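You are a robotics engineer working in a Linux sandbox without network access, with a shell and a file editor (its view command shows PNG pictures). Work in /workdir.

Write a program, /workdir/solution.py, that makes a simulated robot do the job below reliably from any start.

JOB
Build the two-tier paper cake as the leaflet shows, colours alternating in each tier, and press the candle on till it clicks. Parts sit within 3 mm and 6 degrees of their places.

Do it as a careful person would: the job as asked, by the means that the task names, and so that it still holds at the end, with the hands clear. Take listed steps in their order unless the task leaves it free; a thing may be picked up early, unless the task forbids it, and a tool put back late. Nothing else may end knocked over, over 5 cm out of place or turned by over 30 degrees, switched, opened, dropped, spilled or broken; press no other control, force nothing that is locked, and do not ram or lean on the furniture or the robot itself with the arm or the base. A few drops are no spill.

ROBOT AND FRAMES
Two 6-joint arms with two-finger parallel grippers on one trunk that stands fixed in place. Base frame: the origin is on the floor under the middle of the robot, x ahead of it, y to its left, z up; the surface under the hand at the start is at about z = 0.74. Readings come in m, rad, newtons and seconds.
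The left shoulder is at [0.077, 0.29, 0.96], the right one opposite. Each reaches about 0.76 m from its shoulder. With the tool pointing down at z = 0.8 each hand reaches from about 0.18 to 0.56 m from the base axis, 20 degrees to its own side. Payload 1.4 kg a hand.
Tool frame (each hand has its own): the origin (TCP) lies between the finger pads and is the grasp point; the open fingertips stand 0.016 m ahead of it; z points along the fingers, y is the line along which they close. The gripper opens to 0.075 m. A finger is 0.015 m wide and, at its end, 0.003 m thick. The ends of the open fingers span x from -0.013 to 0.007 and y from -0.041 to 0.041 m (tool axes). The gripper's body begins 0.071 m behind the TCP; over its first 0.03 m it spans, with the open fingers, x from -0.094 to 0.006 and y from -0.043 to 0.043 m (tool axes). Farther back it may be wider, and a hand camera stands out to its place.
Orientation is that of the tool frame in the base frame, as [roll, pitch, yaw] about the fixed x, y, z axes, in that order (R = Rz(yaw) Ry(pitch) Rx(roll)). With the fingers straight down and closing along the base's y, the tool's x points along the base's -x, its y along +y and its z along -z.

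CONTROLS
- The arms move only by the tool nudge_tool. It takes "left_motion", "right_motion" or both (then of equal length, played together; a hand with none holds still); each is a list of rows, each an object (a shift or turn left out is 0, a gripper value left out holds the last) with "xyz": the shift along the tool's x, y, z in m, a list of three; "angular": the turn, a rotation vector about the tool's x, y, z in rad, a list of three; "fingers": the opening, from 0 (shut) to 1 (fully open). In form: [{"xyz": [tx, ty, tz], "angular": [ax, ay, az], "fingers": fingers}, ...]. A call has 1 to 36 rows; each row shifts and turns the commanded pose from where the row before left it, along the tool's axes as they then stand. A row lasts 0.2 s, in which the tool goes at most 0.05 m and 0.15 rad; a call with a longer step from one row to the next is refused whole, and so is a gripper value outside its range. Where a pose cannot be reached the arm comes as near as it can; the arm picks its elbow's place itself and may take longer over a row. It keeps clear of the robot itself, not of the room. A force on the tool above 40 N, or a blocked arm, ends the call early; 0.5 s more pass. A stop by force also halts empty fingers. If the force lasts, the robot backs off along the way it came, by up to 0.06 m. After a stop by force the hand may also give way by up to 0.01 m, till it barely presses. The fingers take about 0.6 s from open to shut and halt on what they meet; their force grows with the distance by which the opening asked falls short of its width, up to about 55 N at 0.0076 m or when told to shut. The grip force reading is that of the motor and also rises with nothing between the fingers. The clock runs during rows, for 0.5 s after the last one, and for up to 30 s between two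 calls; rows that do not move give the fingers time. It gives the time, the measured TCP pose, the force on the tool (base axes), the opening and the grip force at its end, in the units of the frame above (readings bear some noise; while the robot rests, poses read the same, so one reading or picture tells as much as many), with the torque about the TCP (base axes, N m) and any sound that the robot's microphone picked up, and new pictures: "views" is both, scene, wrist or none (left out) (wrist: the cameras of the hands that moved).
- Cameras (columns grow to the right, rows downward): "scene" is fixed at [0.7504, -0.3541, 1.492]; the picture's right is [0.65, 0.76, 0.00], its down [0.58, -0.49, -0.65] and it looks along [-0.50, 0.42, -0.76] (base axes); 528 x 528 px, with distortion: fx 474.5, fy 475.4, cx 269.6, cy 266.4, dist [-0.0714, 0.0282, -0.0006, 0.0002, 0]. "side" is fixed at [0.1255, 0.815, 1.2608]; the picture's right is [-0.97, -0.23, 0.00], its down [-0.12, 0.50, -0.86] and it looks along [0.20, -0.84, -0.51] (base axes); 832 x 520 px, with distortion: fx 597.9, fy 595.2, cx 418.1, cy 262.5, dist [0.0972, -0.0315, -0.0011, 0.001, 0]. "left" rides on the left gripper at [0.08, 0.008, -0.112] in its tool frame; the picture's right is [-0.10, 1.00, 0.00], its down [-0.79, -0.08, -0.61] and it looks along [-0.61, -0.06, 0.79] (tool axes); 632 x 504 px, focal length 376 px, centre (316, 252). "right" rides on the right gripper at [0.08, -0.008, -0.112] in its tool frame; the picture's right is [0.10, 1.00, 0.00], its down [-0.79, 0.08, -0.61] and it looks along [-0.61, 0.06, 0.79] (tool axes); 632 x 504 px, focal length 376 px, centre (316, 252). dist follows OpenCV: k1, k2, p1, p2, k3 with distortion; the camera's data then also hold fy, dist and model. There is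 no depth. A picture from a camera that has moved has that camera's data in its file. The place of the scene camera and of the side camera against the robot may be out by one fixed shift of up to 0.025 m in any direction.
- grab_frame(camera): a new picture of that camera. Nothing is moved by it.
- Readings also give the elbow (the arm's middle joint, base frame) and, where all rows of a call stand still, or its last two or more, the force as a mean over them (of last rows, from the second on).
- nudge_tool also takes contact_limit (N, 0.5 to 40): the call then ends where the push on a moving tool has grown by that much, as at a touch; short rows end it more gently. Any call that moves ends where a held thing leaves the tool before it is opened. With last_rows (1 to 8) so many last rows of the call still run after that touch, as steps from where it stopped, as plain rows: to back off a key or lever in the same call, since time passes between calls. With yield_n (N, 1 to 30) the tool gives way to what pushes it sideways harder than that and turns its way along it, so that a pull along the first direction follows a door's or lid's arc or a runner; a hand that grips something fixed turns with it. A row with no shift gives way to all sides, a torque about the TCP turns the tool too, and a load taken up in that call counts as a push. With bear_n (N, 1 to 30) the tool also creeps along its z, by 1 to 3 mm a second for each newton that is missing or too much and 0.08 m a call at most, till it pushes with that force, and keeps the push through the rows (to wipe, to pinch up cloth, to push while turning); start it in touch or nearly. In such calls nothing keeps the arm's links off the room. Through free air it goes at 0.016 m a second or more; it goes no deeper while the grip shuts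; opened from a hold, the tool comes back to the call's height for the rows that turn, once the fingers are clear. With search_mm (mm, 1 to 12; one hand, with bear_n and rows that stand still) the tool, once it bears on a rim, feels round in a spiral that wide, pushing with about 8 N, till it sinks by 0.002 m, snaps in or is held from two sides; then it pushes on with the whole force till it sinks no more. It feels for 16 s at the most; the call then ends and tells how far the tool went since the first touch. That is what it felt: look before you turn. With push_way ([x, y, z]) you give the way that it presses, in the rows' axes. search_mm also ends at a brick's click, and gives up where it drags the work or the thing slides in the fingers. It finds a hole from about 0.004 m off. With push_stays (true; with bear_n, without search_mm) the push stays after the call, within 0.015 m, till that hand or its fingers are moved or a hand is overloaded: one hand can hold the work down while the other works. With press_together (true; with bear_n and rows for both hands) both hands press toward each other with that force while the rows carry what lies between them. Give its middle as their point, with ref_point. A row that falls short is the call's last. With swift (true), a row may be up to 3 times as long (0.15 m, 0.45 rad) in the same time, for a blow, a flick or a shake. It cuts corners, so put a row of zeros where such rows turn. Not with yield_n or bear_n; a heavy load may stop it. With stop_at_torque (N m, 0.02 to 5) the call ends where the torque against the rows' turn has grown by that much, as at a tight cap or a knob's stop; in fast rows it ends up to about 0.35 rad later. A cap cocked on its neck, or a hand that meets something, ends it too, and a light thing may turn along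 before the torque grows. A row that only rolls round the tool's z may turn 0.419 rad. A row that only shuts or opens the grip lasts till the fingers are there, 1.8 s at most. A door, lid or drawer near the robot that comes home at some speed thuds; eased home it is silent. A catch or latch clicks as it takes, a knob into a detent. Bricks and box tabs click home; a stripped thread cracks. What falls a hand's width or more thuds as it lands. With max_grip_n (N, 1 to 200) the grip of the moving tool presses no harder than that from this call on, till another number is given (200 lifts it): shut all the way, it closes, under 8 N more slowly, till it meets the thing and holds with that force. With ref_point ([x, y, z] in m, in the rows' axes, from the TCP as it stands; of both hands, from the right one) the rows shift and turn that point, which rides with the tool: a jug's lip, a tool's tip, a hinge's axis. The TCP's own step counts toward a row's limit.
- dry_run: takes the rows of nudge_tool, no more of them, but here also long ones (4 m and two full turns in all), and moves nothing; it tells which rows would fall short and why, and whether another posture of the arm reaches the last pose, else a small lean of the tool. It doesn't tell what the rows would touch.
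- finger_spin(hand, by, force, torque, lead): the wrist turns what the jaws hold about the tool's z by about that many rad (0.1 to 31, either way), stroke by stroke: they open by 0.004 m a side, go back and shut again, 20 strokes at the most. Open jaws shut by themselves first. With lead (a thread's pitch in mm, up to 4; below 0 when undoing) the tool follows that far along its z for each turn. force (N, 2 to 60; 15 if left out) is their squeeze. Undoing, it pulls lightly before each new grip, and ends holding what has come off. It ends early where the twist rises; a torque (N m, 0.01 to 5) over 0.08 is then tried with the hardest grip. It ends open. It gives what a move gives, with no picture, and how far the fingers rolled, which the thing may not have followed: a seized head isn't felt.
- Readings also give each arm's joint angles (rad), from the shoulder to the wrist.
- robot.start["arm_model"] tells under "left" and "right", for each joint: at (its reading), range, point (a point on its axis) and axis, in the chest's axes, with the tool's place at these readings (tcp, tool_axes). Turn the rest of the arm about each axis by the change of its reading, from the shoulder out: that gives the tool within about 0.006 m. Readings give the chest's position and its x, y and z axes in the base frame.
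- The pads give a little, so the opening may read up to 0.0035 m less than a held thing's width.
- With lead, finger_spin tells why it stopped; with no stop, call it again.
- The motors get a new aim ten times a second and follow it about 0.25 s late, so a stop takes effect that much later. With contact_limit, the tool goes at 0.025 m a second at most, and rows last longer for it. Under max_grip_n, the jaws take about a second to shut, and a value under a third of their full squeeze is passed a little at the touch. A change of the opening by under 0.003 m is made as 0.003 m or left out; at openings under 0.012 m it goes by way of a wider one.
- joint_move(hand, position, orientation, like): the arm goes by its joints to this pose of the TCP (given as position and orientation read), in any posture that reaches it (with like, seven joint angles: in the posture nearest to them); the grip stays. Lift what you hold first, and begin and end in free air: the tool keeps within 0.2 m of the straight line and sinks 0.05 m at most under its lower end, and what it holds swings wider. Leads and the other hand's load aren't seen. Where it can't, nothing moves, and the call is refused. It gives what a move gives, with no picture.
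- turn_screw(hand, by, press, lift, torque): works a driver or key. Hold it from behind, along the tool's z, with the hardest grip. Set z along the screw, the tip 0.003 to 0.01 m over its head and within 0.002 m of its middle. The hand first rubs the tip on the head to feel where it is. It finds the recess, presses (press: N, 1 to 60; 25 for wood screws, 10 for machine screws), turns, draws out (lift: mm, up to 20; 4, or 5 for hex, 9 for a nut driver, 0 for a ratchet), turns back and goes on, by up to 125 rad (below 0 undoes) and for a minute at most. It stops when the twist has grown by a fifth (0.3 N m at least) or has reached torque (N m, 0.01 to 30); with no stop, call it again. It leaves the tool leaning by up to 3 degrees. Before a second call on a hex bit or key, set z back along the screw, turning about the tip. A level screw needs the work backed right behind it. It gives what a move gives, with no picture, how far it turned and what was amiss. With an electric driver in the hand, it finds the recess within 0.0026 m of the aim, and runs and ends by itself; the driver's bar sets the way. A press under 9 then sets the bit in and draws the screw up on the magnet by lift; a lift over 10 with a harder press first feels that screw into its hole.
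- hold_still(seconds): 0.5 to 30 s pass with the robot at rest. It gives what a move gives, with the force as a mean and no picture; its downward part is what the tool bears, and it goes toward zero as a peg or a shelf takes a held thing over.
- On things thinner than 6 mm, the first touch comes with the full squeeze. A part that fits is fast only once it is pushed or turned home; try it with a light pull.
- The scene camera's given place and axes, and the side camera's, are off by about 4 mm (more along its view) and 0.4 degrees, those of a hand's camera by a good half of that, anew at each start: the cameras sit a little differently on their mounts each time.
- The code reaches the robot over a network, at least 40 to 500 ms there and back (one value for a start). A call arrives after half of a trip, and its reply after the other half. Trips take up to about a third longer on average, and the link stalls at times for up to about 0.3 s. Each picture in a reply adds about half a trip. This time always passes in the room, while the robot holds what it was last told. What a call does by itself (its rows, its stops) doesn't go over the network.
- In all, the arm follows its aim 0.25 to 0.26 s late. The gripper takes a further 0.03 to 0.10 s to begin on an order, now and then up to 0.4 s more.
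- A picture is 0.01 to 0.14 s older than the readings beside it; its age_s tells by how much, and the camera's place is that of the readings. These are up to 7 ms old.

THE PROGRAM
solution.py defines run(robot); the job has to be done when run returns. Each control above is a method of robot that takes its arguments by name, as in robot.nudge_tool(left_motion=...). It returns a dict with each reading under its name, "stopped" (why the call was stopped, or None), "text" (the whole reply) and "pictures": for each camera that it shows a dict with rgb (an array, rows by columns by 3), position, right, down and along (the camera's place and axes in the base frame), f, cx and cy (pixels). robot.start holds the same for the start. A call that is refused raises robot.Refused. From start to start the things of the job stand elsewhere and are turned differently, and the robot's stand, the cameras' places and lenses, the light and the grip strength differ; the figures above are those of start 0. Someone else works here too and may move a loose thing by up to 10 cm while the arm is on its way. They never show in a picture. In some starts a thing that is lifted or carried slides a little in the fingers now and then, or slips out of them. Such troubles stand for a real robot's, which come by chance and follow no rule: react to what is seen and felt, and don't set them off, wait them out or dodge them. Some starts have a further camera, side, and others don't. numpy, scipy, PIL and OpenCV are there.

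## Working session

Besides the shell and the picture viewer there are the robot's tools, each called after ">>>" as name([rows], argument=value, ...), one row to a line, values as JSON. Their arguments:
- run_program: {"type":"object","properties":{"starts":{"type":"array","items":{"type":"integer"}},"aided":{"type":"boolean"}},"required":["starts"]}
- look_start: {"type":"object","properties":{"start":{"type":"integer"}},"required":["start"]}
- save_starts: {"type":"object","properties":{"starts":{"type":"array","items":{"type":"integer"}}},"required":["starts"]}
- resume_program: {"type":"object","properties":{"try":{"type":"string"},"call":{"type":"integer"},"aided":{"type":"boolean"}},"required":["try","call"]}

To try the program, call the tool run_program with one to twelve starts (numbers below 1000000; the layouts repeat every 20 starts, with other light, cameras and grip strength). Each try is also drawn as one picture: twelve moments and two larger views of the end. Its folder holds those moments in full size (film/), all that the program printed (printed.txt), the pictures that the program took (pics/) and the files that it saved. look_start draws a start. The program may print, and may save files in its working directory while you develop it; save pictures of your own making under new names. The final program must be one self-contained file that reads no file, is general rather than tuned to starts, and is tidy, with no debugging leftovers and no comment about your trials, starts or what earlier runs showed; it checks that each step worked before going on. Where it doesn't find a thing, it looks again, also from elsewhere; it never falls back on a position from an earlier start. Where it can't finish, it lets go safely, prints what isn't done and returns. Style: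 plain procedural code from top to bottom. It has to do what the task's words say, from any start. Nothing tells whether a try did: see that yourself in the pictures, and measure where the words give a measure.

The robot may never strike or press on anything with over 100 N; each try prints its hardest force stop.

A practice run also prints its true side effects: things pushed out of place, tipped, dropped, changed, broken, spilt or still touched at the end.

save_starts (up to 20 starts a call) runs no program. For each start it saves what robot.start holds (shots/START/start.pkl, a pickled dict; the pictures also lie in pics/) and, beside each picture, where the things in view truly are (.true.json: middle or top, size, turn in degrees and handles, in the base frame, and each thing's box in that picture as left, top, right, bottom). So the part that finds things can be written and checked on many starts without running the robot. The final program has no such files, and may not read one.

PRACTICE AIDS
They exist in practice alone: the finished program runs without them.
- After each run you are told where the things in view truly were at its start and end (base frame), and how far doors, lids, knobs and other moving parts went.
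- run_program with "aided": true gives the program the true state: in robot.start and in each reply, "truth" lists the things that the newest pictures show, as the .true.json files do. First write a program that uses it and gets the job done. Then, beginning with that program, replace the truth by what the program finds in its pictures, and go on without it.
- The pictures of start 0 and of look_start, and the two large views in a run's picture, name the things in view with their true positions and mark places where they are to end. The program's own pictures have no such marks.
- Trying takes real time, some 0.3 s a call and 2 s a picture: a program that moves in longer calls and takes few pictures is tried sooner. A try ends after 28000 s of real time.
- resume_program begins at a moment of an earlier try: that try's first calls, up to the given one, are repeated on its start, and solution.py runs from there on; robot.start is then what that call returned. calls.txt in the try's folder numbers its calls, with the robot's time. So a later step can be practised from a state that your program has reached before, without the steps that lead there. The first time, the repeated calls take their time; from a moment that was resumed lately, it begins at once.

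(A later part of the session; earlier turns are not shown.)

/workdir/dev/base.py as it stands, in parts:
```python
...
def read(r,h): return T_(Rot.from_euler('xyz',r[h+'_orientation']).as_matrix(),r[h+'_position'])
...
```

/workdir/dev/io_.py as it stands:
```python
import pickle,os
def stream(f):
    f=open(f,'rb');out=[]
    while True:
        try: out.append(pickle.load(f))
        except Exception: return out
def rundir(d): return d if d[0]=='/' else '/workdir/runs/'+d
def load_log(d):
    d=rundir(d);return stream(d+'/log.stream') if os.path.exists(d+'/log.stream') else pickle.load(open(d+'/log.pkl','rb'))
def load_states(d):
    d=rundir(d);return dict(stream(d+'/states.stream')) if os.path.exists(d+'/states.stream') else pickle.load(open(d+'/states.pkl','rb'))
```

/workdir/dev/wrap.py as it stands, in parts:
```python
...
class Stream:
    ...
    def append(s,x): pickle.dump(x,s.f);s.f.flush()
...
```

View /workdir/tmp/m.png

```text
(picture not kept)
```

```bash
cd /workdir && cat src/p4*.py
```

```text
# ---------------------------------------------------------------- the filter

SIZE = 2 * ARM_SIZE + 6 * len(KIT)
FIT_SLACK = np.diag(np.r_[[0.15] * 3, [0.003] * 3] ** 2)
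GOOD_MATCH, FAIR_MATCH = 0.58, 0.5


def start_filter(start):
    state.update(reply=start, spread=np.zeros((SIZE, SIZE)), parts=[], tray=np.zeros((0, 2), np.float32))
    for hand in HANDS:
        arm = state[hand] = load_arm(start, hand)
        arm["last_look"] = joints_now(hand)
        pose, twists = true_tool(arm, arm["last_look"])
        rows = (inv(adjoint(pose)) @ twists)[:3]
        state["spread"][arm["columns"], arm["columns"]] = np.linalg.solve(
            np.eye(ARM_SIZE) + np.diag(ERROR_SPREAD ** 2) @ rows.T @ rows / 10 ** 2, np.diag(ERROR_SPREAD ** 2))
    for index, kind in enumerate(KIT):
        first = 2 * ARM_SIZE + 6 * index
        state["parts"].append({"kind": kind, "pose": None, "hand": None, "doubt": True, "fell": False, "match": None,
                               "shown": 0, "seat": None, "fixes": 0, "failed": [],
                               "columns": slice(first, first + 6)})


def known_parts():
    return [part for part in state["parts"] if part["pose"] is not None]


def pose_of(part):
    return tool_now(part["hand"]) @ part["pose"] if part["hand"] else part["pose"]


def middle_of(part):
    return carried(pose_of(part), MODELS[part["kind"]]["middle"])


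def centre_of(part):
    return part["pose"] @ frame(MODELS[part["kind"]]["middle"])


def turn_between(kind, a, b):
    return tilt(inv(a) @ b) if MODELS[kind]["round"] else norm(rotation_vector(inv(a) @ b))


def lies(part):
    """Whether a wedge is nearer to lying on its side than to standing."""
    return not MODELS[part["kind"]]["round"] and tilt(pose_of(part)) > 1.05


def loosen(parts, pivot, spreads):
    """Allow that parts have moved as one, by about these shifts along and turns about the axes of pivot."""
    link = np.zeros((SIZE, 6))
    for part in parts:
        link[part["columns"]] = adjoint(inv(centre_of(part)) @ pivot) * spreads
        link[part["columns"]][5] *= not MODELS[part["kind"]]["round"]
    state["spread"] += link @ link.T


def loosen_level(parts, shift, turn, upward=0.0, tip=0.0):
    loosen(parts, centre_of(parts[0]), (shift, shift, upward, tip, tip, turn))


def put(part, pose):
    """Set the pose of a part afresh."""
    part["pose"] = pose
    state["spread"][part["columns"]] = state["spread"][:, part["columns"]] = 0
    loosen_level([part], 0.1, 0.002, 0.15, 0.002)


def pads_of(part):
    """A frame between the pads, with y along their line of closing and z along the held part's upright."""
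    up = part["pose"][:3, 2]
    return frame((0.5, 0, 9), (0, np.arctan2(up[0], up[2]), 0))


def forget_play(hand):
    """What the arm model misses holds only near the posture in which it was seen."""
    arm, joints = state[hand], joints_now(hand)
    keep = 0.95 * np.exp(-norm(joints - arm["last_look"]) / 0.7)
    columns = np.arange(SIZE)[arm["columns"]][PLAY]
    arm["last_look"] = joints
    arm["errors"][PLAY] *= keep
    state["spread"][columns] *= keep
    state["spread"][:, columns] *= keep
    state["spread"][columns, columns] += (1 - keep ** 2) * ERROR_SPREAD[PLAY] ** 2


def snapshot():
    return (state["spread"].copy(), [state[hand]["errors"].copy() for hand in HANDS],
            [part["pose"] for part in state["parts"]])


def restore(saved):
    state["spread"] = saved[0].copy()
    for hand, errors in zip(HANDS, saved[1]):
        state[hand]["errors"] = errors.copy()
    for part, pose in zip(state["parts"], saved[2]):
        part["pose"] = pose


def advance(step):
    for hand in HANDS:
        state[hand]["errors"] += step[state[hand]["columns"]]
    for part in known_parts():
        middle = MODELS[part["kind"]]["middle"]
        shift, turn = step[part["columns"]].reshape(2, 3)
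        part["pose"] = part["pose"] @ frame(middle + shift, turn) @ frame(-middle)


def filter_step(terms, taken):
    """The step that best meets the terms, after the step already taken, and the new spread."""
    weight, pull = np.zeros((SIZE, SIZE)), np.zeros(SIZE)
    for link, rows, misses, weights in terms:
        local = (rows.T * weights) @ rows
        slack = link.T @ inv(np.eye(6) + local @ FIT_SLACK)
        weight += slack @ local @ link
        pull += slack @ ((rows.T * weights) @ misses)
    spread = np.linalg.solve(np.eye(SIZE) + state["spread"] @ weight, state["spread"])
    spread = (spread + spread.T) / 2
    return spread @ (pull + weight @ taken) - taken, spread


# ---------------------------------------------------------------- seeing

def tray_tint(arm, tint):
    """The tray's tint in a hand's camera: the least red of the tints that fill much of its first pictures."""
    if len(arm["tints"]) < 30000:
        samples = tint[::8, ::8].reshape(-1, 3)
        arm["tints"] = np.vstack([arm["tints"], samples[samples[:, 2] > np.percentile(samples[:, 2], 80) - 1.2]])
    samples = arm["tints"]
    counts = cv2.GaussianBlur(np.histogram2d(samples[:, 0], samples[:, 1], 100, 2 * [(-1, 1)])[0], (0, 0), 1.5)
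    peaks = np.argwhere((counts == cv2.dilate(counts, np.ones((5, 5)))) & (counts > 0.1 * counts.max()))
    return np.median(samples[(abs(samples[:, :2] - (peaks[0] / 50 - 0.99)) < 0.1).all(1)], 0)


def make_view(hand, picture):
    arm, rgb = state[hand], picture["rgb"].astype(np.float32)
    logs = np.log(cv2.GaussianBlur(rgb, (0, 0), 0.8) + 4)
    tint = np.dstack([logs[..., 0] - logs[..., 1], logs[..., 2] - logs[..., 1], logs[..., 1]])
    view = {"hand": hand, "tint": tint - tray_tint(arm, tint), "maps": {},
            "lab": 1.4 * cv2.GaussianBlur(cv2.cvtColor(np.sqrt(rgb / 255), cv2.COLOR_RGB2Lab), (0, 0), 0.8),
            "f": picture["f"], "centre": np.array([picture["cx"], picture["cy"]]) - 0.5,
            "size": np.array(rgb.shape[1::-1]), "joints": joints_now(hand), "gap": gap_now(hand)}
    aim(view)
    return view


def solids_of(part):
    return [(pose_of(part), solid) for solid in MODELS[part["kind"]]["solids"]]


def aim(view):
    """Bring the camera of a view, and all that can hide things in it, up to the filter."""
    arm = state[view["hand"]]
    view["tool"], view["twists"] = true_tool(arm, view["joints"])
    view["camera"] = view["tool"] @ arm["mount"] @ frame(*arm["errors"][MOUNT].reshape(2, 3))
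    view["near"] = [(view["tool"], solid + (0, 0, 0, 2.5)) for solid in gripper_solids(view["gap"])]
    view["far"] = [(np.eye(4), np.array([(1, 0, 0, SLAB[0]), (0, 0, 1, SLAB[1]), (0, 0, -1, -805)]))]
    for part in known_parts():
        if part["seat"] is not None or not part["doubt"]:
            view["near" if part["hand"] else "far"] += solids_of(part)


def project(view, points):
    local = (points - view["camera"][:3, 3]) @ view["camera"][:3, :3]
    return local[..., :2] / np.maximum(local[..., 2:], 1) * view["f"] + view["centre"]


def passage(points, eye, pose, planes):
    """The shares of the way from points to the eye at which it enters and leaves a solid."""
    normals = planes[:, :3] @ pose[:3, :3].T
    start = (points - pose[:3, 3]) @ normals.T - planes[:, 3]
    change = normals @ (eye - pose[:3, 3]) - planes[:, 3] - start + 1e-9
    return np.where(change < 0, -start / change, 0).max(1), np.where(change > 0, -start / change, 1).min(1)


def in_sight(view, points, solids):
    """The indices of the points that lie in the picture with no solid before them."""
    eye, pixels = view["camera"][:3, 3], project(view, points)
    seen = np.flatnonzero(((pixels > 4) & (pixels < view["size"] - 5)).all(1))
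    points = points + 2 * (eye - points) / norm(eye - points, axis=1)[:, None]
    for solid in solids:
        enter, leave = passage(points[seen], eye, *solid)
        seen = seen[enter >= leave]
    return seen


def far_points(view, step):
    """A point far out on the ray of every so many pixels."""
    pixels = np.dstack(np.meshgrid(*(np.arange(step // 2, size, step) for size in view["size"])))
    return carried(view["camera"], 600 * np.dstack([(pixels - view["centre"]) / view["f"], np.ones(pixels.shape[:2])]))


def likeness(tint, colours):
    table = COLOUR_TABLE[colours]
    return np.exp(-0.5 * np.square((tint - table[..., :3]) / table[..., 3:]).sum(-1))


def colour_map(view, colour):
    if colour not in view["maps"]:
        view["maps"][colour] = np.sqrt(likeness(view["tint"], int(colour)))
    return view["maps"][colour]


def link_of(view, part):
    """How the filter's state moves a part against the camera, in the axes of the part."""
    columns, link = state[view["hand"]]["columns"], np.zeros((6, SIZE))
    link[:, columns][:, MOUNT] = -adjoint(view["camera"])
    if not part["hand"]:
        link[:, columns] -= view["twists"]
    centre = pose_of(part) @ frame(MODELS[part["kind"]]["middle"])
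    link = inv(adjoint(centre)) @ link
    if "columns" in part:
        link[:, part["columns"]] = np.eye(6)
    return link, centre


def pixel_rows(view, centre, points, normals):
    """How far points move along normals in the picture as their part moves."""
    local = (points - view["camera"][:3, 3]) @ view["camera"][:3, :3]
    slope = np.c_[normals, -(normals * local[:, :2]).sum(1) / local[:, 2]] * view["f"] / local[:, 2:]
    slope = slope @ view["camera"][:3, :3].T @ centre[:3, :3]
    return np.c_[slope, np.cross(carried(inv(centre), points), slope)]


def outline(view, part):
    """The visible outline of a part: points, pixels, outward normals in the picture and colours."""
    model, pose, eye = MODELS[part["kind"]], pose_of(part), view["camera"][:3, 3]
    edges = [model["edges"]]
    for x, radius, low, high, count, colour in model["posts"]:
        ray = (carried(inv(pose), eye) - (x, 0, 0)) * (1, 1, 0)
        for side in (-1, 1):
            out = rotation(side * np.arccos(min(radius / norm(ray), 1)) * UP) @ ray / norm(ray)
            edges.append(line(radius * out + (x, 0, low), radius * out + (x, 0, high), count, -out, NONE, colour))
    edges = np.vstack(edges)
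    points = carried(pose, edges[:, :3])
    along, inward, facing = (edges[:, i:i + 3] @ pose[:3, :3].T for i in (3, 6, 9))
    rays = (eye - points) / norm(eye - points, axis=1)[:, None]
    keep = (abs((along * rays).sum(1)) < 0.95) & (~facing.any(1) | ((facing * rays).sum(1) > 0.15))
    keep = np.flatnonzero(keep)
    if "columns" in part:
        keep = keep[in_sight(view, points[keep], view["near"] + view["far"] + int(part["doubt"]) * solids_of(part))]
    else:
        keep = keep[in_sight(view, points[keep], [])]
    points, along, inward = points[keep], along[keep], inward[keep]
    pixels = project(view, points)
    normals = (project(view, points + 0.1 * along) - pixels)[:, ::-1] * (1, -1)
    normals /= norm(normals, axis=1)[:, None]
    normals[((project(view, points + 0.01 * inward) - pixels) * normals).sum(1) > 0] *= -1
    if "columns" in part and lies(part):
        edges[:, 12] = COLOUR["paint"]
    return points, pixels, normals, edges[keep, 12].astype(int)


def edges_near(view, pixels, normals, colours, reach):
    """Steps in the picture along each normal: their offsets, and how well each fits the colour."""
    steps, along = np.arange(-reach - 2, reach + 3), normals[:, ::-1] * (1, -1)
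    lab = tint = 0
    for aside in (-1.5, 0, 1.5):
        xy = ((pixels + aside * along)[:, None] + steps[:, None] * normals[:, None]).astype(np.float32)
        lab = lab + cv2.remap(view["lab"], xy, None, cv2.INTER_LINEAR, borderMode=cv2.BORDER_REPLICATE) / 3
        tint = tint + cv2.remap(view["tint"], xy, None, cv2.INTER_LINEAR, borderMode=cv2.BORDER_REPLICATE) / 3
    slope = norm(lab[:, 2:] - lab[:, :-2], axis=2)
    before, here, after = slope[:, :-2], slope[:, 1:-1], slope[:, 2:]
    peak = (here > before) & (here >= after)
    offsets = steps[2:-2] + peak * 0.5 * (before - after) / np.minimum(before - 2 * here + after, -1e-6)
    inside = np.sqrt(likeness(tint[:, :-4], colours[:, None])) * np.where(colours == COLOUR["any"], 0.5, 1)[:, None]
    return offsets, peak * here ** 2 / (here ** 2 + 16) * (0.05 + 0.95 * inside)


def fit_outlines(view, parts):
    """Fit the filter to the edges in the view, and note in each part how well it matches."""
    taken, spread = np.zeros(SIZE), state["spread"]
    for shrinks in ((1, 0.7), (0.5, 0.35), (0.2, 0)):
        samples = []
        for part in parts:
            points, pixels, normals, colours = outline(view, part)
            part["match"], part["shown"] = None, np.count_nonzero(colours)
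            if part["shown"] >= 14:
                link, centre = link_of(view, part)
                rows = pixel_rows(view, centre, points, normals)
                blur = np.clip(np.sqrt(((rows @ link @ state["spread"]) * (rows @ link)).sum(1)), 2, 7)
                reach = int(3 + 2.2 * shrinks[0] * blur.max())
                samples.append((part, link, rows, colours, blur, *edges_near(view, pixels, normals, colours, reach)))
        step = np.zeros(SIZE)
        for shrink in np.repeat(shrinks, 2):
            terms = []
            for part, link, rows, colours, blur, offsets, strengths in samples:
                width = np.maximum(shrink * blur, 1)
                odds = strengths * np.exp(-0.5 * ((offsets - (rows @ (link @ step))[:, None]) / width[:, None]) ** 2)
                total = odds.sum(1)
                found = total / (total + 0.15)
                part["match"] = found[colours > 0].mean()
                terms.append((link, rows, (odds * offsets).sum(1) / (total + 1e-9), found / width ** 2))
            step, spread = filter_step(terms, taken)
        advance(step)
        taken += step
        aim(view)
    state["spread"] = spread


def open_pixels(view):
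    """Where the picture is not covered by the hand or what it holds."""
    if "open" not in view:
        points = far_points(view, 4)
        mask = np.zeros(points.shape[:2], np.float32)
        mask.flat[in_sight(view, points.reshape(-1, 3), view["near"])] = 1
        view["open"] = cv2.resize(mask, tuple(view["size"]), interpolation=cv2.INTER_NEAREST)
    return view["open"]


def colour_scores(view, faces, places, turn):
    """How well the face samples show their colours when turned and set at each of the places."""
    pixels = project(view, places[:, None] + faces[:, :3] @ rotation(turn * UP).T)
    pixels = np.clip(np.rint(pixels), 0, view["size"] - 1).astype(int)
    index = pixels[..., 1] * view["size"][0] + pixels[..., 0]
    shown, scores = open_pixels(view).ravel()[index], np.ones(len(places))
    colours = np.unique(faces[:, 3]).astype(int)
    for colour in colours:
        group = faces[:, 3] == colour
        hits = (colour_map(view, abs(colour)).ravel()[index[:, group]] * shown[:, group]).sum(1)
        count = shown[:, group].sum(1)
        if colour > 0:
            scores *= (hits / np.maximum(count, 0.6 * group.sum())) ** (1 / (colours > 0).sum())
        else:
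            scores *= 1 - 0.7 * hits / np.maximum(count, 1)
    return scores
< truncated lines 327-438 >
...art["match"] else 30 + 3 * unsure_of(view, part)[:2].max())
                        for part in family if not part["doubt"])
        if score > 0.4 and doubted and not explained:
            part = min(doubted, key=lambda other: 150 if other["pose"] is None else norm(middle_of(other) - place))
            place_best(view, part, look_alikes(view, kind, move @ rest))


def sampled(view, image, points, blur):
    """A blurred image at a table of points, with nothing where the hand covers it."""
    image = cv2.GaussianBlur((image.T * open_pixels(view).T).T.astype(np.float32), (0, 0), blur)
    return cv2.remap(image, project(view, points).astype(np.float32), None, cv2.INTER_LINEAR)


def note_stray(view, kind):
    """Look for a fallen part where the tray shows most of its colour with no known part to explain it."""
    grid = np.stack(np.meshgrid(np.arange(150, 700, 5.0), np.arange(-450, 600, 5.0), TRAY_HEIGHT), 3)[:, :, 0]
    spots, bare = grid.reshape(-1, 3), np.zeros(grid.shape[:2])
    for index in clear_of_others(view, spots):
        bare.flat[index] = cv2.pointPolygonTest(state["tray"], spots[index, :2], True) > 5
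    shares = cv2.blur(bare * sampled(view, colour_map(view, MODELS[kind]["skin"][0, 3]), grid, 1), (9, 9))
    if shares.max() > state["falls"][kind]["share"]:
        state["falls"][kind] = {"place": spots[shares.argmax()], "share": shares.max()}


def knobs_of(kind):
    """The middles of a part's upright cylinders, which look alike from all sides, with their colours."""
    return [(np.array([x, 0, (low + high) / 2]), COLOUR[colour])
            for x, _, low, high, _, colour in MODELS[kind]["posts"]]


def evidence(view, kind, poses, blur):
    """How well a part, at each of the poses, explains the edges and the colours in a view."""
    model, eyes = MODELS[kind], (inv(poses) @ view["camera"][:, 3])[:, :3]
    edges, skin, planes = model["edges"][::2], model["skin"], model["solids"][0]

    def placed(points):
        return points[:, :3] @ poses[:, :3, :3].transpose(0, 2, 1) + poses[:, None, :3, 3]

    def facing(points):
        return (eyes @ planes[:, :3].T > planes[:, 3]) @ (points[:, :3] @ planes[:, :3].T > planes[:, 3] - 1).T

    # As complex numbers, the squares of the slopes tell which way edges run, whichever side is the brighter.
    grain = np.square(slopes_of(view)[..., :3] + 1j * slopes_of(view)[..., 3:]).sum(2)
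    grain = sampled(view, np.dstack([grain.real, grain.imag]), placed(edges), blur) @ (1, 1j)
    along = (project(view, placed(edges[:, :3] + edges[:, 3:6])) - project(view, placed(edges))) @ (1, 1j)
    lines = -(grain / (abs(grain) + 0.5 / blur) * np.conj(along / abs(along)) ** 2).real
    colours = sampled(view, colour_map(view, skin[0, 3]), placed(skin), blur) - 0.3
    inside = placed(0.8 * edges[::2, :3] + 0.2 * model["middle"])
    score = (lines * facing(edges)).sum(1) / (facing(edges).sum(1) + 10) + 0.6 * (colours * facing(skin)).mean(1)
    for knob, colour in knobs_of(kind):
        score += 0.4 * sampled(view, colour_map(view, colour), placed(knob + 4 * spokes(4)), 3).mean(1)
    return score - sampled(view, colour_map(view, COLOUR["teal"]) > 0.3, inside, blur).mean(1)


def resting_poses(kind, place):
    """Poses round a place in which a part rests on the tray with one face or another."""
    model, span, poses = MODELS[kind], np.arange(-30, 31, 12), []
    for normal in model["solids"][0][:, :3]:
        axis = np.cross(UP, normal) + (1e-6, 0, 0)
        down = frame(NONE, np.arccos(-normal[2]) * axis / norm(axis)) @ frame(-model["middle"])
        height = TRAY_HEIGHT - carried(down, model["edges"][:, :3])[:, 2].min()
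        poses += [frame((place[0] + x, place[1] + y, height), turn * UP) @ down
                  for x, y, turn in product(span, span, SPINS)]
    return np.array(poses)


def best_attitude(views, kind, place):
    """The pose near a place that explains the views best, and how well.

    The guesses that it refines rest on the tray, or are turned any way about what looks like the rose or shaft.
    """
    model, (knob, colour), span = MODELS[kind], knobs_of(kind)[0], np.arange(-128, 129, 4)
    spots = np.stack(np.meshgrid(place[0] + span, place[1] + span, TRAY_HEIGHT + np.arange(8, 140, 4)), 3)
    spots, hints = spots.reshape(len(span), -1, 3), ((colour, 6), (model["skin"][0, 3], 25))
    odds = np.prod([0.1 + sampled(view, colour_map(view, hint), spots, blur)
                    for view, (hint, blur) in product(views, hints)], 0)
    others = [part for part in known_parts() if not part["doubt"]]
    taken = [carried(part["pose"], knob) for part in others if part["kind"] == kind]
    middles = np.array([middle_of(part) for part in others]).reshape(-1, 1, 3)

    def scores(poses, blur):
        poses = poses @ frame(-knob)
        sunk = TRAY_HEIGHT - poses[:, 2, 3] - (poses[:, 2, :3] @ model["edges"][:, :3].T).min(1)
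        apart = norm((poses @ frame(model["middle"]))[:, :3, 3] - middles, axis=2).min(0, initial=np.inf)
        clash = np.maximum(sunk, 0) / 40 + np.maximum(1 - apart / (0.75 * model["size"]), 0)
        return np.mean([evidence(view, kind, poses, blur) for view in views], 0) - clash

    poses = resting_poses(kind, place) @ frame(knob)
    seeds = list(poses[np.argsort(-scores(poses, 8))[:80]])
    for count in (120, 60, 40, 40, 20, 20):
        for spot in taken:
            odds[norm(spots - spot, axis=2) < 18] = 0
        taken = [spots.reshape(-1, 3)[odds.argmax()]]
        poses = np.array([frame(taken[0], turn) for turn in Rotation.random(3000, 0).as_matrix()])
        seeds += list(poses[np.argsort(-scores(poses, 8))[:count]])
    poses, steps = np.array(seeds), np.vstack([np.zeros(6), np.eye(6), -np.eye(6)]) * np.repeat((1, 0.035), 3)
    for size in np.geomspace(5, 0.5, 24):
        trials = (poses[:, None] @ [frame(*step.reshape(2, 3)) for step in size * steps]).reshape(-1, 4, 4)
        fits = scores(trials, 1.5 + size)
        best = fits.reshape(len(poses), -1).argmax(1) + len(steps) * np.arange(len(poses))
        poses = trials[best[np.argsort(-fits[best])[:int(0.9 * len(best))]]]
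    return poses[0] @ frame(-knob), fits.max()


def note_tray(view):
    """Widen the known floor of the tray by the largest teal patch in the view."""
    teal = (likeness(view["tint"][::4, ::4], COLOUR["teal"]) > 0.3).astype(np.uint8)
    count, labels, stats, _ = cv2.connectedComponentsWithStats(cv2.erode(teal, np.ones((3, 3))))
    if count > 1 and stats[1:, 4].max() > 400 and any(part["match"] for part in known_parts() if not part["hand"]):
        pixels = 4 * np.argwhere(labels == 1 + stats[1:, 4].argmax())[:, ::-1]
        rays = np.c_[(pixels - view["centre"]) / view["f"], np.ones(len(pixels))] @ view["camera"][:3, :3].T
        rays = rays[rays[:, 2] < -0.6]
        eye = view["camera"][:3, 3]
        points = np.vstack([state["tray"], (eye + rays * (TRAY_HEIGHT - eye[2]) / rays[:, 2:])[:, :2]])
        state["tray"] = cv2.convexHull(points.astype(np.float32))[:, 0] if len(points) else state["tray"]


def mean_match(parts):
    seen = [part for part in parts if part["match"] is not None]
    return np.average([part["match"] for part in seen], weights=[part["shown"] for part in seen]) if seen else 0


def best_fit(view, parts, trials, bar):
    """Try moves of parts, each with its spreads and a handicap, and keep the one that matches best above bar."""
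    saved = snapshot()
    best = (bar, saved, [part["match"] for part in parts])
    for pivot, move, spreads, handicap in trials:
        for part in parts:
            part["pose"] = pivot @ move @ inv(pivot) @ part["pose"]
        loosen(parts, pivot, spreads)
        aim(view)
        if spreads[0] > 2:
            for part in parts:
                align(view, part)
        fit_outlines(view, parts)
        if mean_match(parts) - handicap > best[0]:
            best = (mean_match(parts) - handicap, snapshot(), [part["match"] for part in parts])
        restore(saved)
    restore(best[1])
    for part, match in zip(parts, best[2]):
        part["match"] = match
    aim(view)


def slopes_of(view):
    """The steps of colour across and down the picture, each scaled to one at the most."""
    if "slopes" not in view:
        slopes = np.dstack([cv2.Sobel(view["lab"], cv2.CV_32F, *way) for way in ((1, 0), (0, 1))])
        view["slopes"] = slopes / np.sqrt(np.square(slopes).sum(2, keepdims=True) + 15 ** 2)
    return view["slopes"]


def slopes_at(view, points):
    pixels = project(view, points).astype(np.float32)
    return np.dstack([cv2.remap(half, pixels, None, cv2.INTER_LINEAR) for half in np.dsplit(slopes_of(view), 2)])


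def clear_of_others(view, points):
    return in_sight(view, points, view["near"] + [(pose, planes + (0, 0, 0, 1.2)) for pose, planes in view["far"]])


def remember_looks(view, part):
    """Keep the points of a held part at which the picture shows the clearest steps."""
    eye, points = view["camera"][:3, 3], far_points(view, 2).reshape(-1, 3)
    ways = [passage(points, eye, *solid) for solid in solids_of(part)]
    shares = np.max([leave * (enter < leave) for enter, leave in ways], 0)
    points = (points + shares[:, None] * (eye - points))[shares > 0]
    points = points[clear_of_others(view, points)]
    if len(points) > 300:
        slopes = slopes_at(view, points[None])[0]
        clearest = np.argsort(-norm(slopes, axis=1))[:600]
        part["looks"] = carried(inv(pose_of(part)), points[clearest]), slopes[clearest]


def slide_of(view, part):
    """How a held part has slid and swung between the pads, going by its remembered looks. None if they are gone."""
    (points, slopes), pads = part["looks"], pads_of(part)
    points, units = carried(inv(pads) @ part["pose"], points), np.array([1, 1, 1, 0.03, 0.03, 0.03])

    def scores(moves):
        poses = [view["tool"] @ pads @ frame(*(move * units).reshape(2, 3)) for move in moves]
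        places = np.array([carried(pose, points) for pose in poses])
        return (slopes_at(view, places) * slopes).sum(2).mean(1) - 0.015 * np.sqrt(norm(moves, axis=1))

    model = MODELS[part["kind"]]
    sinks = np.arange(-5, min(model["bulk"][:, 2].max() - model["grip"][2] - 2, 22), 0.7)
    grid = np.array([(0, 0, -sink, 0, swing, 0) for sink in sinks for swing in range(-14, 15)])
    steps, found = np.vstack([np.zeros(6), np.eye(6)[[0, 2, 4, 5]], -np.eye(6)[[0, 2, 4, 5]]]), []
    for move in (np.zeros(6), *grid[np.argsort(-scores(grid))[:4]]):
        for size in np.repeat((0.8, 0.4, 0.2), 4):
            move = move + size * steps[scores(move + size * steps).argmax()]
        found.append(move)
    fits = scores(np.array(found))
    return found[fits.argmax()] * units if fits.max() > 0.25 * np.square(slopes).sum(1).mean() else None


def follow_held(view, part):
    """Fit a part that has just been gripped. From then on, see whether it moves in the fingers."""
    if part["looks"] is None:
        fit_outlines(view, [part])
        remember_looks(view, part)
        return
    pads, slide = pads_of(part), slide_of(view, part)
    if slide is not None:
        part["pose"] = pads @ frame(*slide.reshape(2, 3)) @ inv(pads) @ part["pose"]
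        aim(view)
        return
    best_fit(view, [part], [(pads, frame(NONE, (0, swing, 0)), (2, 0.3, 2, 0.03, 0.06, 0.05), 0.03 * abs(swing))
                            for swing in np.arange(-1.2, 1.3, 0.12)], GOOD_MATCH)
    if part["match"]:
        remember_looks(view, part)


def follow_nudged(view, parts):
    """Fit parts that no longer match where they were. A wedge may have gone round with the board."""
    if parts[0]["kind"] in SMALL and parts[0]["seat"] is not None:
        trials = [(only("board")["pose"], frame(NONE, turn * UP), (0.5, 0.5, 0, 0, 0, 0.04), 0)
                  for turn in (-0.3, -0.2, -0.1, 0.1, 0.2, 0.3)]
        best_fit(view, parts, trials, max(mean_match(parts) + 0.08, FAIR_MATCH))
    pivot, still = centre_of(parts[0]), np.eye(4)
    trials = [(pivot, still, (1.5, 1.5, 0, 0, 0, 0.04), 0), (pivot, still, (10, 10, 0, 0, 0, 0.2), 0.04)]
    if len(parts) == 1:
        trials.append((pivot, still, (3, 3, 4, 0.06, 0.06, 0.06), 0.1))
    best_fit(view, parts, trials, max(mean_match(parts) + 0.06, GOOD_MATCH))


def fit_in_place(view, parts):
    """Fit the fingers and those of the parts that turn out to be where the filter has them."""
    fingers = [{"kind": kind, "hand": view["hand"], "pose": frame((0, side * view["gap"] / 2, 0))}
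               for kind, side in (("finger+", 1), ("finger-", -1))]
    saved = snapshot()
    for _ in range(4):
        fit_outlines(view, fingers + parts)
        poor = [part for part in parts if part["match"] is not None and part["match"] < FAIR_MATCH]
        if not poor:
            break
        limit = (min(part["match"] for part in poor) + FAIR_MATCH) / 2
        parts = [part for part in parts if part["match"] is None or part["match"] > limit]
        restore(saved)
        aim(view)


def fixed(part):
    """Whether a part can move only with the whole cake: it is on the dowel or under the board."""
    return part["seat"] is not None and part["kind"] not in SMALL and only("board")["seat"] is not None


def study(hand, picture, at_rest=True):
    """Take in a new picture from a hand's camera. None if it fits nowhere and the arm may not be at rest."""
    forget_play(hand)
    view = make_view(hand, picture)
    for part in state["parts"]:
        part["match"] = None
    standing = [part for part in known_parts() if not part["hand"] and not (part["doubt"] and lies(part))]
    saved = snapshot()
    for part in sorted(standing, key=lambda other: unsure_of(view, other)[:2].max()):
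        if not part["doubt"] and not mistakable(view, part):
            align(view, part)
    standing = [part for part in standing if not mistakable(view, part)]
    fit_in_place(view, standing)
    matches = [part["match"] for part in standing if part["match"] is not None and not part["doubt"]]
    if not at_rest and len(matches) > 1 and max(matches) < FAIR_MATCH:
        restore(saved)
        return None
    for part in standing:
        group = cake() if part["kind"] == "drum" else [part]
        if fixed(part):
            part["doubt"] = False
        elif sum(member["shown"] for member in group if member["match"] is not None) >= 30:
            lost = part["doubt"] and part["seat"] is None
            if mean_match(group) < GOOD_MATCH and not lost:
                follow_nudged(view, group)
            part["doubt"] = bool(mean_match(group) < (GOOD_MATCH if lost else FAIR_MATCH - 0.05 * (not part["doubt"])))
    for kind in dict.fromkeys(part["kind"] for part in state["parts"] if part["doubt"] and part["seat"] is None):
        if not seated() if kind == "drum" else state["linked"]:
            for spot, radius in grounds(view, kind):
                discover(view, kind, spot, radius)
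        if kind in state["falls"]:
            note_stray(view, kind)
    note_tray(view)
    return view
```

```bash
cd /workdir && sed -n 327,440p src/p4*.py
```

```text
def colour_search(view, faces, pivot, radius, turn, count=1):
    """The best level moves, within a radius and a turn about pivot, of face samples: (score, move)."""
    faces = faces - np.r_[pivot, 0]
    step = np.clip(radius / 4, 2, 6)
    line_of_steps = np.arange(-(radius // step), radius // step + 1) * step
    places = pivot + np.array(np.meshgrid(line_of_steps, line_of_steps, 0)).reshape(3, -1).T
    places = places[(abs(project(view, places) - view["centre"]) < view["size"] / 2 + 60).all(1)]
    turns = np.arange(-(turn // (step / 18)), turn // (step / 18) + 1) * step / 18
    scores = np.array([colour_scores(view, faces, places, angle) for angle in turns])
    around = np.array(np.meshgrid((-1, 0, 1), (-1, 0, 1), 0)).reshape(3, -1).T
    moves = []
    while len(moves) < count and scores.size and scores.max() > 0.2:
        row, column = np.unravel_index(scores.argmax(), scores.shape)
        place, angle = places[column], turns[row]
        scores[:, norm(places - place, axis=1) < 22] = 0
        for fine in (step / 2, step / 3, step / 5):
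            angles = angle + (np.array([-1, 0, 1]) * fine / 18 if turn else np.zeros(1))
            local = np.array([colour_scores(view, faces, place + fine * around, a) for a in angles])
            row, column = np.unravel_index(local.argmax(), local.shape)
            place, angle = place + fine * around[column], angles[row]
        moves.append((local.max(), frame(place, angle * UP) @ frame(-pivot)))
    return moves


def faces_of(kind, pose):
    faces = MODELS[kind]["faces"]
    return np.c_[carried(pose, faces[:, :3]), faces[:, 3]]


def unsure_of(view, part):
    link = link_of(view, part)[0]
    return np.sqrt(((link @ state["spread"]) * link).sum(1))


def mistakable(view, part):
    """Whether the camera's place against a wedge is so unsure that a like one could be taken for it."""
    return not MODELS[part["kind"]]["round"] and unsure_of(view, part)[:2].max() > 12


def align(view, part):
    """Find a part by its colours where the filter is too unsure to go by edges."""
    (link, centre), unsure = link_of(view, part), unsure_of(view, part)
    faces = faces_of(part["kind"], part["pose"])
    seen = faces[in_sight(view, faces[:, :3], view["near"] + view["far"])]
    if unsure[:2].max() < 1.5 or len(seen) < 0.6 * len(faces):
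        return
    turn = 0 if MODELS[part["kind"]]["round"] else 3 * unsure[5] + 0.1
    for score, move in colour_search(view, faces, centre[:3, 3], 3 * unsure[:2].max() + 4, turn):
        if score > 0.45:
            points = seen[:, :3].repeat(2, 0)
            normals = np.tile(np.eye(2), (len(seen), 1))
            misses = ((project(view, carried(move, points)) - project(view, points)) * normals).sum(1)
            rows = pixel_rows(view, centre, points, normals)
            weights = np.full(len(rows), 0.5 / np.square(rows[:, :2]).sum())
            step, state["spread"] = filter_step([(link, rows, misses, weights)], np.zeros(SIZE))
            advance(step)
            aim(view)


def beside_ray(view, point, other):
    """How far another point lies from the ray through a point."""
    eye = view["camera"][:3, 3]
    return norm(np.cross(point - eye, other - eye)) / norm(point - eye)


def look_alikes(view, kind, pose):
    """The poses in plain sight that show the same colours as this one: a small wedge is nearly equilateral."""
    model, solids = MODELS[kind], view["near"] + view["far"]
    pivot, faces = frame(model["middle"] + (4, 0, 0)), model["faces"][model["faces"][:, 3] > 0, :3]
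    poses = [pose @ pivot @ frame(NONE, turn * UP) @ inv(pivot) for turn in ((0, -2.1, 2.1) if kind in SMALL else (0,))]
    return [pose for pose in poses if len(in_sight(view, carried(pose, faces), solids)) > 0.7 * len(faces)]


def place_best(view, part, poses):
    """Put a lost part at the level pose that fits best, if any fits well: very well, if the part has fallen."""
    saved = snapshot()
    best = (0.72 if part["fell"] else 0.6, saved, None)
    for pose in poses:
        put(part, pose)
        loosen_level([part], 3, 0.1, *((6, 0.08) if "stub" in MODELS[part["kind"]] else ()))
        aim(view)
        fit_outlines(view, [part])
        if part["shown"] >= 30 and part["match"] > best[0]:
            best = (part["match"], snapshot(), part["match"])
        restore(saved)
    restore(best[1])
    part.update(match=best[2], doubt=best[2] is None)
    aim(view)


def grounds(view, kind):
    """Where a part of this kind may stand, each as a spot and a radius: on the cake after a fall, or on the table."""
    camera, drum = view["camera"], only("drum")
    ahead, above = camera[:3, :3] @ (0, -0.3, 1), camera[2, 3] - TRAY_HEIGHT
    table = [(camera[:3, 3] - ahead * above / ahead[2], 1.1 * above)]
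    if kind in state["falls"] and kind in LARGE + SMALL and drum["pose"] is not None:
        return [(np.r_[drum["pose"][:2, 3], floor_height(kind)], 1.4 * MODELS[kind]["size"])] + table
    return table


def discover(view, kind, spot, radius):
    """Give what stands of this kind round a spot, and is not yet explained, to the parts that are in doubt."""
    model, family = MODELS[kind], [part for part in state["parts"] if part["kind"] == kind]
    rest = frame(spot - model["middle"] * (1, 1, 0))
    pivot, turn = carried(rest, model["middle"]), 0 if model["round"] else np.pi
    for score, move in colour_search(view, faces_of(kind, rest), pivot, radius, turn, len(family) + 2):
        place = carried(move, pivot)
        doubted = [part for part in family if part["doubt"] and part["seat"] is None and not part["hand"]]
        explained = any(beside_ray(view, place, middle_of(part))
                        < (20 if part["match"] else 30 + 3 * unsure_of(view, part)[:2].max())
                        for part in family if not part["doubt"])
        if score > 0.4 and doubted and not explained:
```

```bash
cd /workdir && cat dev/lib.py | head -60; sed -n 540,553p runs/047_start442/calls.txt | cut -c1-200; cat > tmp/a.py <<'E'
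exec(open('/workdir/dev/lib.py').read())
L=load_log('047_start442')
for n in range(538,553):
    name,kw,r=L[n]
    t=[x for x in r.get('truth',[]) if 'drum' in x.get('name','')]
    print(n,name,list(kw)[:3],r.get('time_s'),'R',np.round(np.array(r.get('right_position',[0]))*1000),r.get('right_wrist_force'),'L',np.round(np.array(r.get('left_position',[0]))*1000),r.get('left_wrist_force'),[{k:v for k,v in x.items() if k in('middle','top','turn')} for x in t])
E
OMP_NUM_THREADS=1 python3 tmp/a.py 2>&1 | cut -c1-260
```

```text
import pickle,time,json,glob,sys,os
exec(compile(''.join(open(f).read() for f in sorted(glob.glob('/workdir/src/p*.py'))),'/workdir/tmp/all.py','exec'))
open('/workdir/tmp/all.py','w').write(''.join(open(f).read() for f in sorted(glob.glob('/workdir/src/p*.py'))))
exec(open('/workdir/dev/show.py').read())
_tray_tint=tray_tint
def tray_tint(arm,tint): return _tray_tint(arm,tint) if 'tints' in arm else (arm['teal'][:3]/arm['teal'][3]).astype(np.float32)
exec(open('/workdir/dev/io_.py').read())
def set_state(S,n):
    state.clear();state.update(pickle.loads(S[n]))
    for h in HANDS: state[h]['tints']=state[h]['tints'].astype(np.float32)
def picture_of(L,n):
    h=L[n][1]['camera'];pic=dict(L[n][2]['pictures'][h]);pic['rgb']=cv2.imdecode(pic['rgb'],1);return h,pic
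def idx(part): return [q is part for q in state['parts']].index(True)
540 1049.4 s nudge_tool
541 1051.5 s nudge_tool
542 1051.6 s grab_frame
543 1051.9 s dry_run
544 1059.7 s nudge_tool
545 1061.7 s nudge_tool
546 1061.8 s dry_run
547 1068.5 s nudge_tool
548 1068.6 s grab_frame
549 1070.9 s hold_still
550 1070.9 s grab_frame
551 1077.0 s nudge_tool
552 1077.1 s grab_frame
553 1081.6 s nudge_tool
538 nudge_tool ['right_motion'] 1046.0 R [481.  52. 862.] [-3.0, -1.7, -1.2] L [267. 440. 960.] [1.3, 0.4, 0.7] [{}]
539 nudge_tool ['right_motion'] 1047.4 R [479.  53. 862.] [-1.3, -0.4, 0.5] L [267. 440. 960.] [0.6, 0.5, 0.7] [{}]
540 nudge_tool ['right_motion'] 1049.4 R [479.  53. 862.] [-1.1, -1.4, -1.1] L [267. 440. 960.] [-0.2, 0.2, 0.4] [{}]
541 nudge_tool ['right_motion'] 1051.5 R [479.  53. 907.] [-4.0, -2.6, -2.0] L [267. 440. 960.] [-0.2, 0.1, -0.5] [{}]
542 grab_frame ['camera'] None R [0] None L [0] None [{}]
543 dry_run ['right_motion'] None R [0] None L [0] None [{}]
544 nudge_tool ['right_motion'] 1059.7 R [ 248. -355.  973.] [2.2, -0.3, 1.0] L [267. 440. 960.] [0.0, 0.1, -1.1] [{}]
545 nudge_tool ['right_motion'] 1061.7 R [ 212. -360.  960.] [-0.4, 0.4, 0.6] L [267. 440. 960.] [0.2, 0.2, 0.0] [{}]
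546 dry_run ['left_motion'] None R [0] None L [0] None [{}]
547 nudge_tool ['left_motion'] 1068.5 R [ 212. -360.  960.] [-0.5, 0.9, -0.4] L [441.  54. 895.] [0.5, -0.3, -0.7] [{}]
548 grab_frame ['camera'] None R [0] None L [0] None [{}]
549 hold_still ['seconds'] 1070.9 R [ 212. -360.  960.] [-0.3, 0.1, 0.5] L [441.  54. 895.] [0.3, 0.9, -0.7] [{}]
550 grab_frame ['camera'] None R [0] None L [0] None [{}]
551 nudge_tool ['left_motion'] 1077.0 R [ 212. -360.  960.] [-1.7, 1.0, 0.0] L [424. 111. 882.] [-0.8, -0.1, 0.3] [{}]
552 grab_frame ['camera'] None R [0] None L [0] None [{}]
```

```bash
cd /workdir && cat > tmp/a.py <<'E'
exec(open('/workdir/dev/lib.py').read())
L=load_log('047_start442')
print([ (x) for x in L[542][2]['truth'] if 'drum' in str(x)][:2])
for n in range(536,553):
    name,kw,r=L[n]
    t=[x for x in r.get('truth',[]) if 'drum' in x.get('name','')]
    print(n,name,[ [v for k,v in x.items() if k not in('name','box','size')] for x in t])
# path of call 544 and 547
from scipy.spatial.transform import Rotation as Rt
for n,h in ((544,'right'),(547,'left')):
    prev=[L[k][2] for k in range(n-1,0,-1) if h+'_position' in L[k][2]][0]
    p=np.array(prev[h+'_position']);R=Rt.from_euler('xyz',prev[h+'_orientation']).as_matrix()
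    out=[]
    for row in L[n][1][h+'_motion']:
        p=p+R@np.array(row.get('xyz',[0,0,0]));R=R@Rt.from_rotvec(row.get('angular',[0,0,0])).as_matrix();out.append((p*1000).round().astype(int).tolist())
    print(n,out)
E
OMP_NUM_THREADS=1 python3 tmp/a.py 2>&1 | cut -c1-900; cat src/p5*.py | sed -n '/^def obstacles/,$p' | head -150
```

```text
[{'name': 'gold cake drum', 'centre': [0.451, 0.037, 0.804], 'size': [0.194, 0.194, 0.118], 'yaw': -92.0, 'tilt': 0, 'foot_top_z': [0.745, 0.863]}]
536 nudge_tool [[[0.451, 0.037, 0.804], -92.0, 0, [0.745, 0.863]]]
537 nudge_tool [[[0.451, 0.037, 0.804], -92.0, 0, [0.745, 0.863]]]
538 nudge_tool [[[0.451, 0.037, 0.804], -92.0, 0, [0.745, 0.863]]]
539 nudge_tool [[[0.451, 0.037, 0.804], -92.0, 0, [0.745, 0.863]]]
540 nudge_tool [[[0.451, 0.037, 0.804], -92.0, 0, [0.745, 0.863]]]
541 nudge_tool [[[0.451, 0.037, 0.804], -92.0, 0, [0.745, 0.863]]]
542 grab_frame [[[0.451, 0.037, 0.804], -92.0, 0, [0.745, 0.863]]]
543 dry_run [[[0.451, 0.037, 0.804], -92.0, 0, [0.745, 0.863]]]
544 nudge_tool [[[0.451, 0.037, 0.804], -92.0, 0, [0.745, 0.863]]]
545 nudge_tool [[[0.451, 0.037, 0.804], -92.0, 0, [0.745, 0.863]]]
546 dry_run [[[0.451, 0.037, 0.804], -92.0, 0, [0.745, 0.863]]]
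547 nudge_tool [[[0.451, 0.037, 0.804], -92.0, 0, [0.745, 0.863]]]
548 grab_frame [[[0.451, 0.037, 0.804], -92.0, 0, [0.745, 0.863]]]
549 hold_still [[[0.451, 0.037, 0.804], -92.0, 0, [0.745, 0.863]]]
550 grab_frame [[[0.451, 0.037, 0.804], -92.0, 0, [0.745, 0.863]]]
551 nudge_tool [[[0.451, 0.037, 0.804], -92.0, 0, [0.745, 0.863]]]
552 grab_frame [[[0.451, 0.037, 0.804], -92.0, 0, [0.745, 0.863]]]
544 [[478, 51, 909], [477, 51, 923], [474, 48, 937], [467, 42, 976], [473, 35, 972], [475, 25, 974], [477, 10, 977], [480, -12, 980], [481, -25, 982], [481, -37, 985], [481, -53, 987], [481, -68, 989], [479, -85, 991], [477, -101, 994], [473, -119, 996], [469, -137, 998], [463, -155, 999], [457, -173, 1001], [449, -191, 1002], [440, -209, 1003], [430, -226, 1003], [419, -242, 1003], [407, -257, 1002], [394, -272, 1002], [381, -285, 1000], [367, -298, 999], [353, -309, 996], [339, -318, 994], [325, -327, 992], [311, -335, 989], [298, -341, 986], [285, -346, 983], [274, -351, 980], [262, -354, 976], [252, -357, 973], [242, -359, 970]]
547 [[272, 438, 962], [278, 436, 964], [289, 431, 965], [303, 424, 967], [321, 413, 970], [341, 398, 972], [362, 379, 974], [383, 355, 975], [403, 327, 975], [420, 295, 975], [434, 261, 974], [445, 225, 972], [451, 190, 970], [454, 156, 967], [454, 126, 964], [451, 99, 961], [448, 78, 959], [445, 63, 957], [443, 53, 956], [442, 49, 956], [442, 52, 959], [440, 53, 953], [440, 53, 947], [440, 53, 941], [440, 53, 935], [440, 52, 928], [440, 52, 916], [440, 52, 904], [440, 52, 904], [440, 52, 904], [441, 53, 899]]
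def obstacles(hand, skip=None):
    """Upright cylinders round all that is in the way of a hand: x, y, top and radius."""
    rows = [(0, 0, TRAY_HEIGHT - 6, 2000)] + [(*state[side]["points"][0, :2], 1020, 48) for side in HANDS]
    rows += [(*PARKED[side][:2], 1020, 90) for side in HANDS if hand not in (side, None)]
    for part in known_parts():
        model = MODELS[part["kind"]]
        if part is skip or part["hand"]:
            continue
        if lies(part):
            rows.append((*(middle_of(part) + model["size"] * UP), max(model["size"], 40)))
        else:
            rows += [(*carried(part["pose"], (x, 0, top)), radius) for x, radius, top in model["bulk"]]
    return np.array(rows)


def clearance(points, cylinders):
    """How far points stay from the cylinders and from the robot's own slab."""
    aside = norm(points[:, None, :2] - cylinders[:, :2], axis=2) - cylinders[:, 3]
    return min(np.maximum(aside, points[:, None, 2] - cylinders[:, 2]).min(), (points[:, ::2] - SLAB).max(1).min())


def passes(hand, path):
    """Ask the robot whether its arm would stay clear of its own body along a path of joints."""
    arm, rows, command, last = state[hand], [], state[hand]["command"], joints_now(hand)
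    for joints in path:
        for step in np.linspace(last, joints, int(abs(joints - last).max() / 0.8) + 2)[1:]:
            more, command = rows_to(command, chain(arm, step)[0], 1000, 3)
            rows += more
        last = joints
    try:
        return "meet" not in state["robot"].dry_run(**{hand + "_motion": rows})["text"]
    except state["robot"].Refused:
        return False


def route(hand, goal, points, bulge):
    """Joints that lead up, across and down to goal, as low as all that stands between allows."""
    arm, start, cylinders = state[hand], tool_now(hand), obstacles(hand)
    for height in max(start[2, 3], goal[2, 3]) + np.arange(0, 200, 10):
        tops = [shifted(pose, (bulge * (pose[0, 3] < 320), 0, height - pose[2, 3])) for pose in (start, goal)]
        a, b = (within_range(hand, joints_for(arm, pose)[0]) for pose in tops)
        count = int(max(norm(tops[0] - tops[1]) / 24, abs(b - a).max() / 0.085)) + 2
        across = [a + (b - a) * share for share in (1 - np.cos(np.linspace(0, np.pi, count + 1)[1:])) / 2]
        if all(clearance(carried(true_tool(arm, joints)[0], points), cylinders) > 16 for joints in across):
            break
    corners = [shifted(pose, (height - pose[2, 3]) * UP) for pose in (start, goal)]
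    legs = [(start, corners[0]), (corners[0], tops[0]), (tops[1], corners[1]), (corners[1], goal)]
    paths = [straight_path(hand, *leg, 15) if norm(leg[0] - leg[1]) > 1 else [] for leg in legs]
    return paths[0] + paths[1] + across + paths[2] + paths[3]


def travel(hand, goal, gap=None):
    """Go to goal over all obstacles, swinging wide where the robot's own body is in the way."""
    held, points = held_by(hand), gripper_points(gap or gap_now(hand))
    if held:
        points = np.vstack([points, carried(held["pose"], MODELS[held["kind"]]["edges"][::2, :3])])
    for bulge in (0, 40, 90):
        path = route(hand, goal, points, bulge)
        inner = [joints for joints in path[3:-2] if chain(state[hand], joints)[0][0, 3] < 320]
        if not inner or passes(hand, path[3:-2:len(path) // 20 + 1]):
            break
    return follow(hand, path, gap)


def park(hand):
    travel(hand, tool_pose(PARKED[hand]))


def nearer_hand(place):
    return "left" if place[1] > -20 else "right"


def use(hand):
    """Take the other hand out of the way."""
    if state["working"] not in (hand, None):
        park(state["working"])
    state["working"] = hand
```

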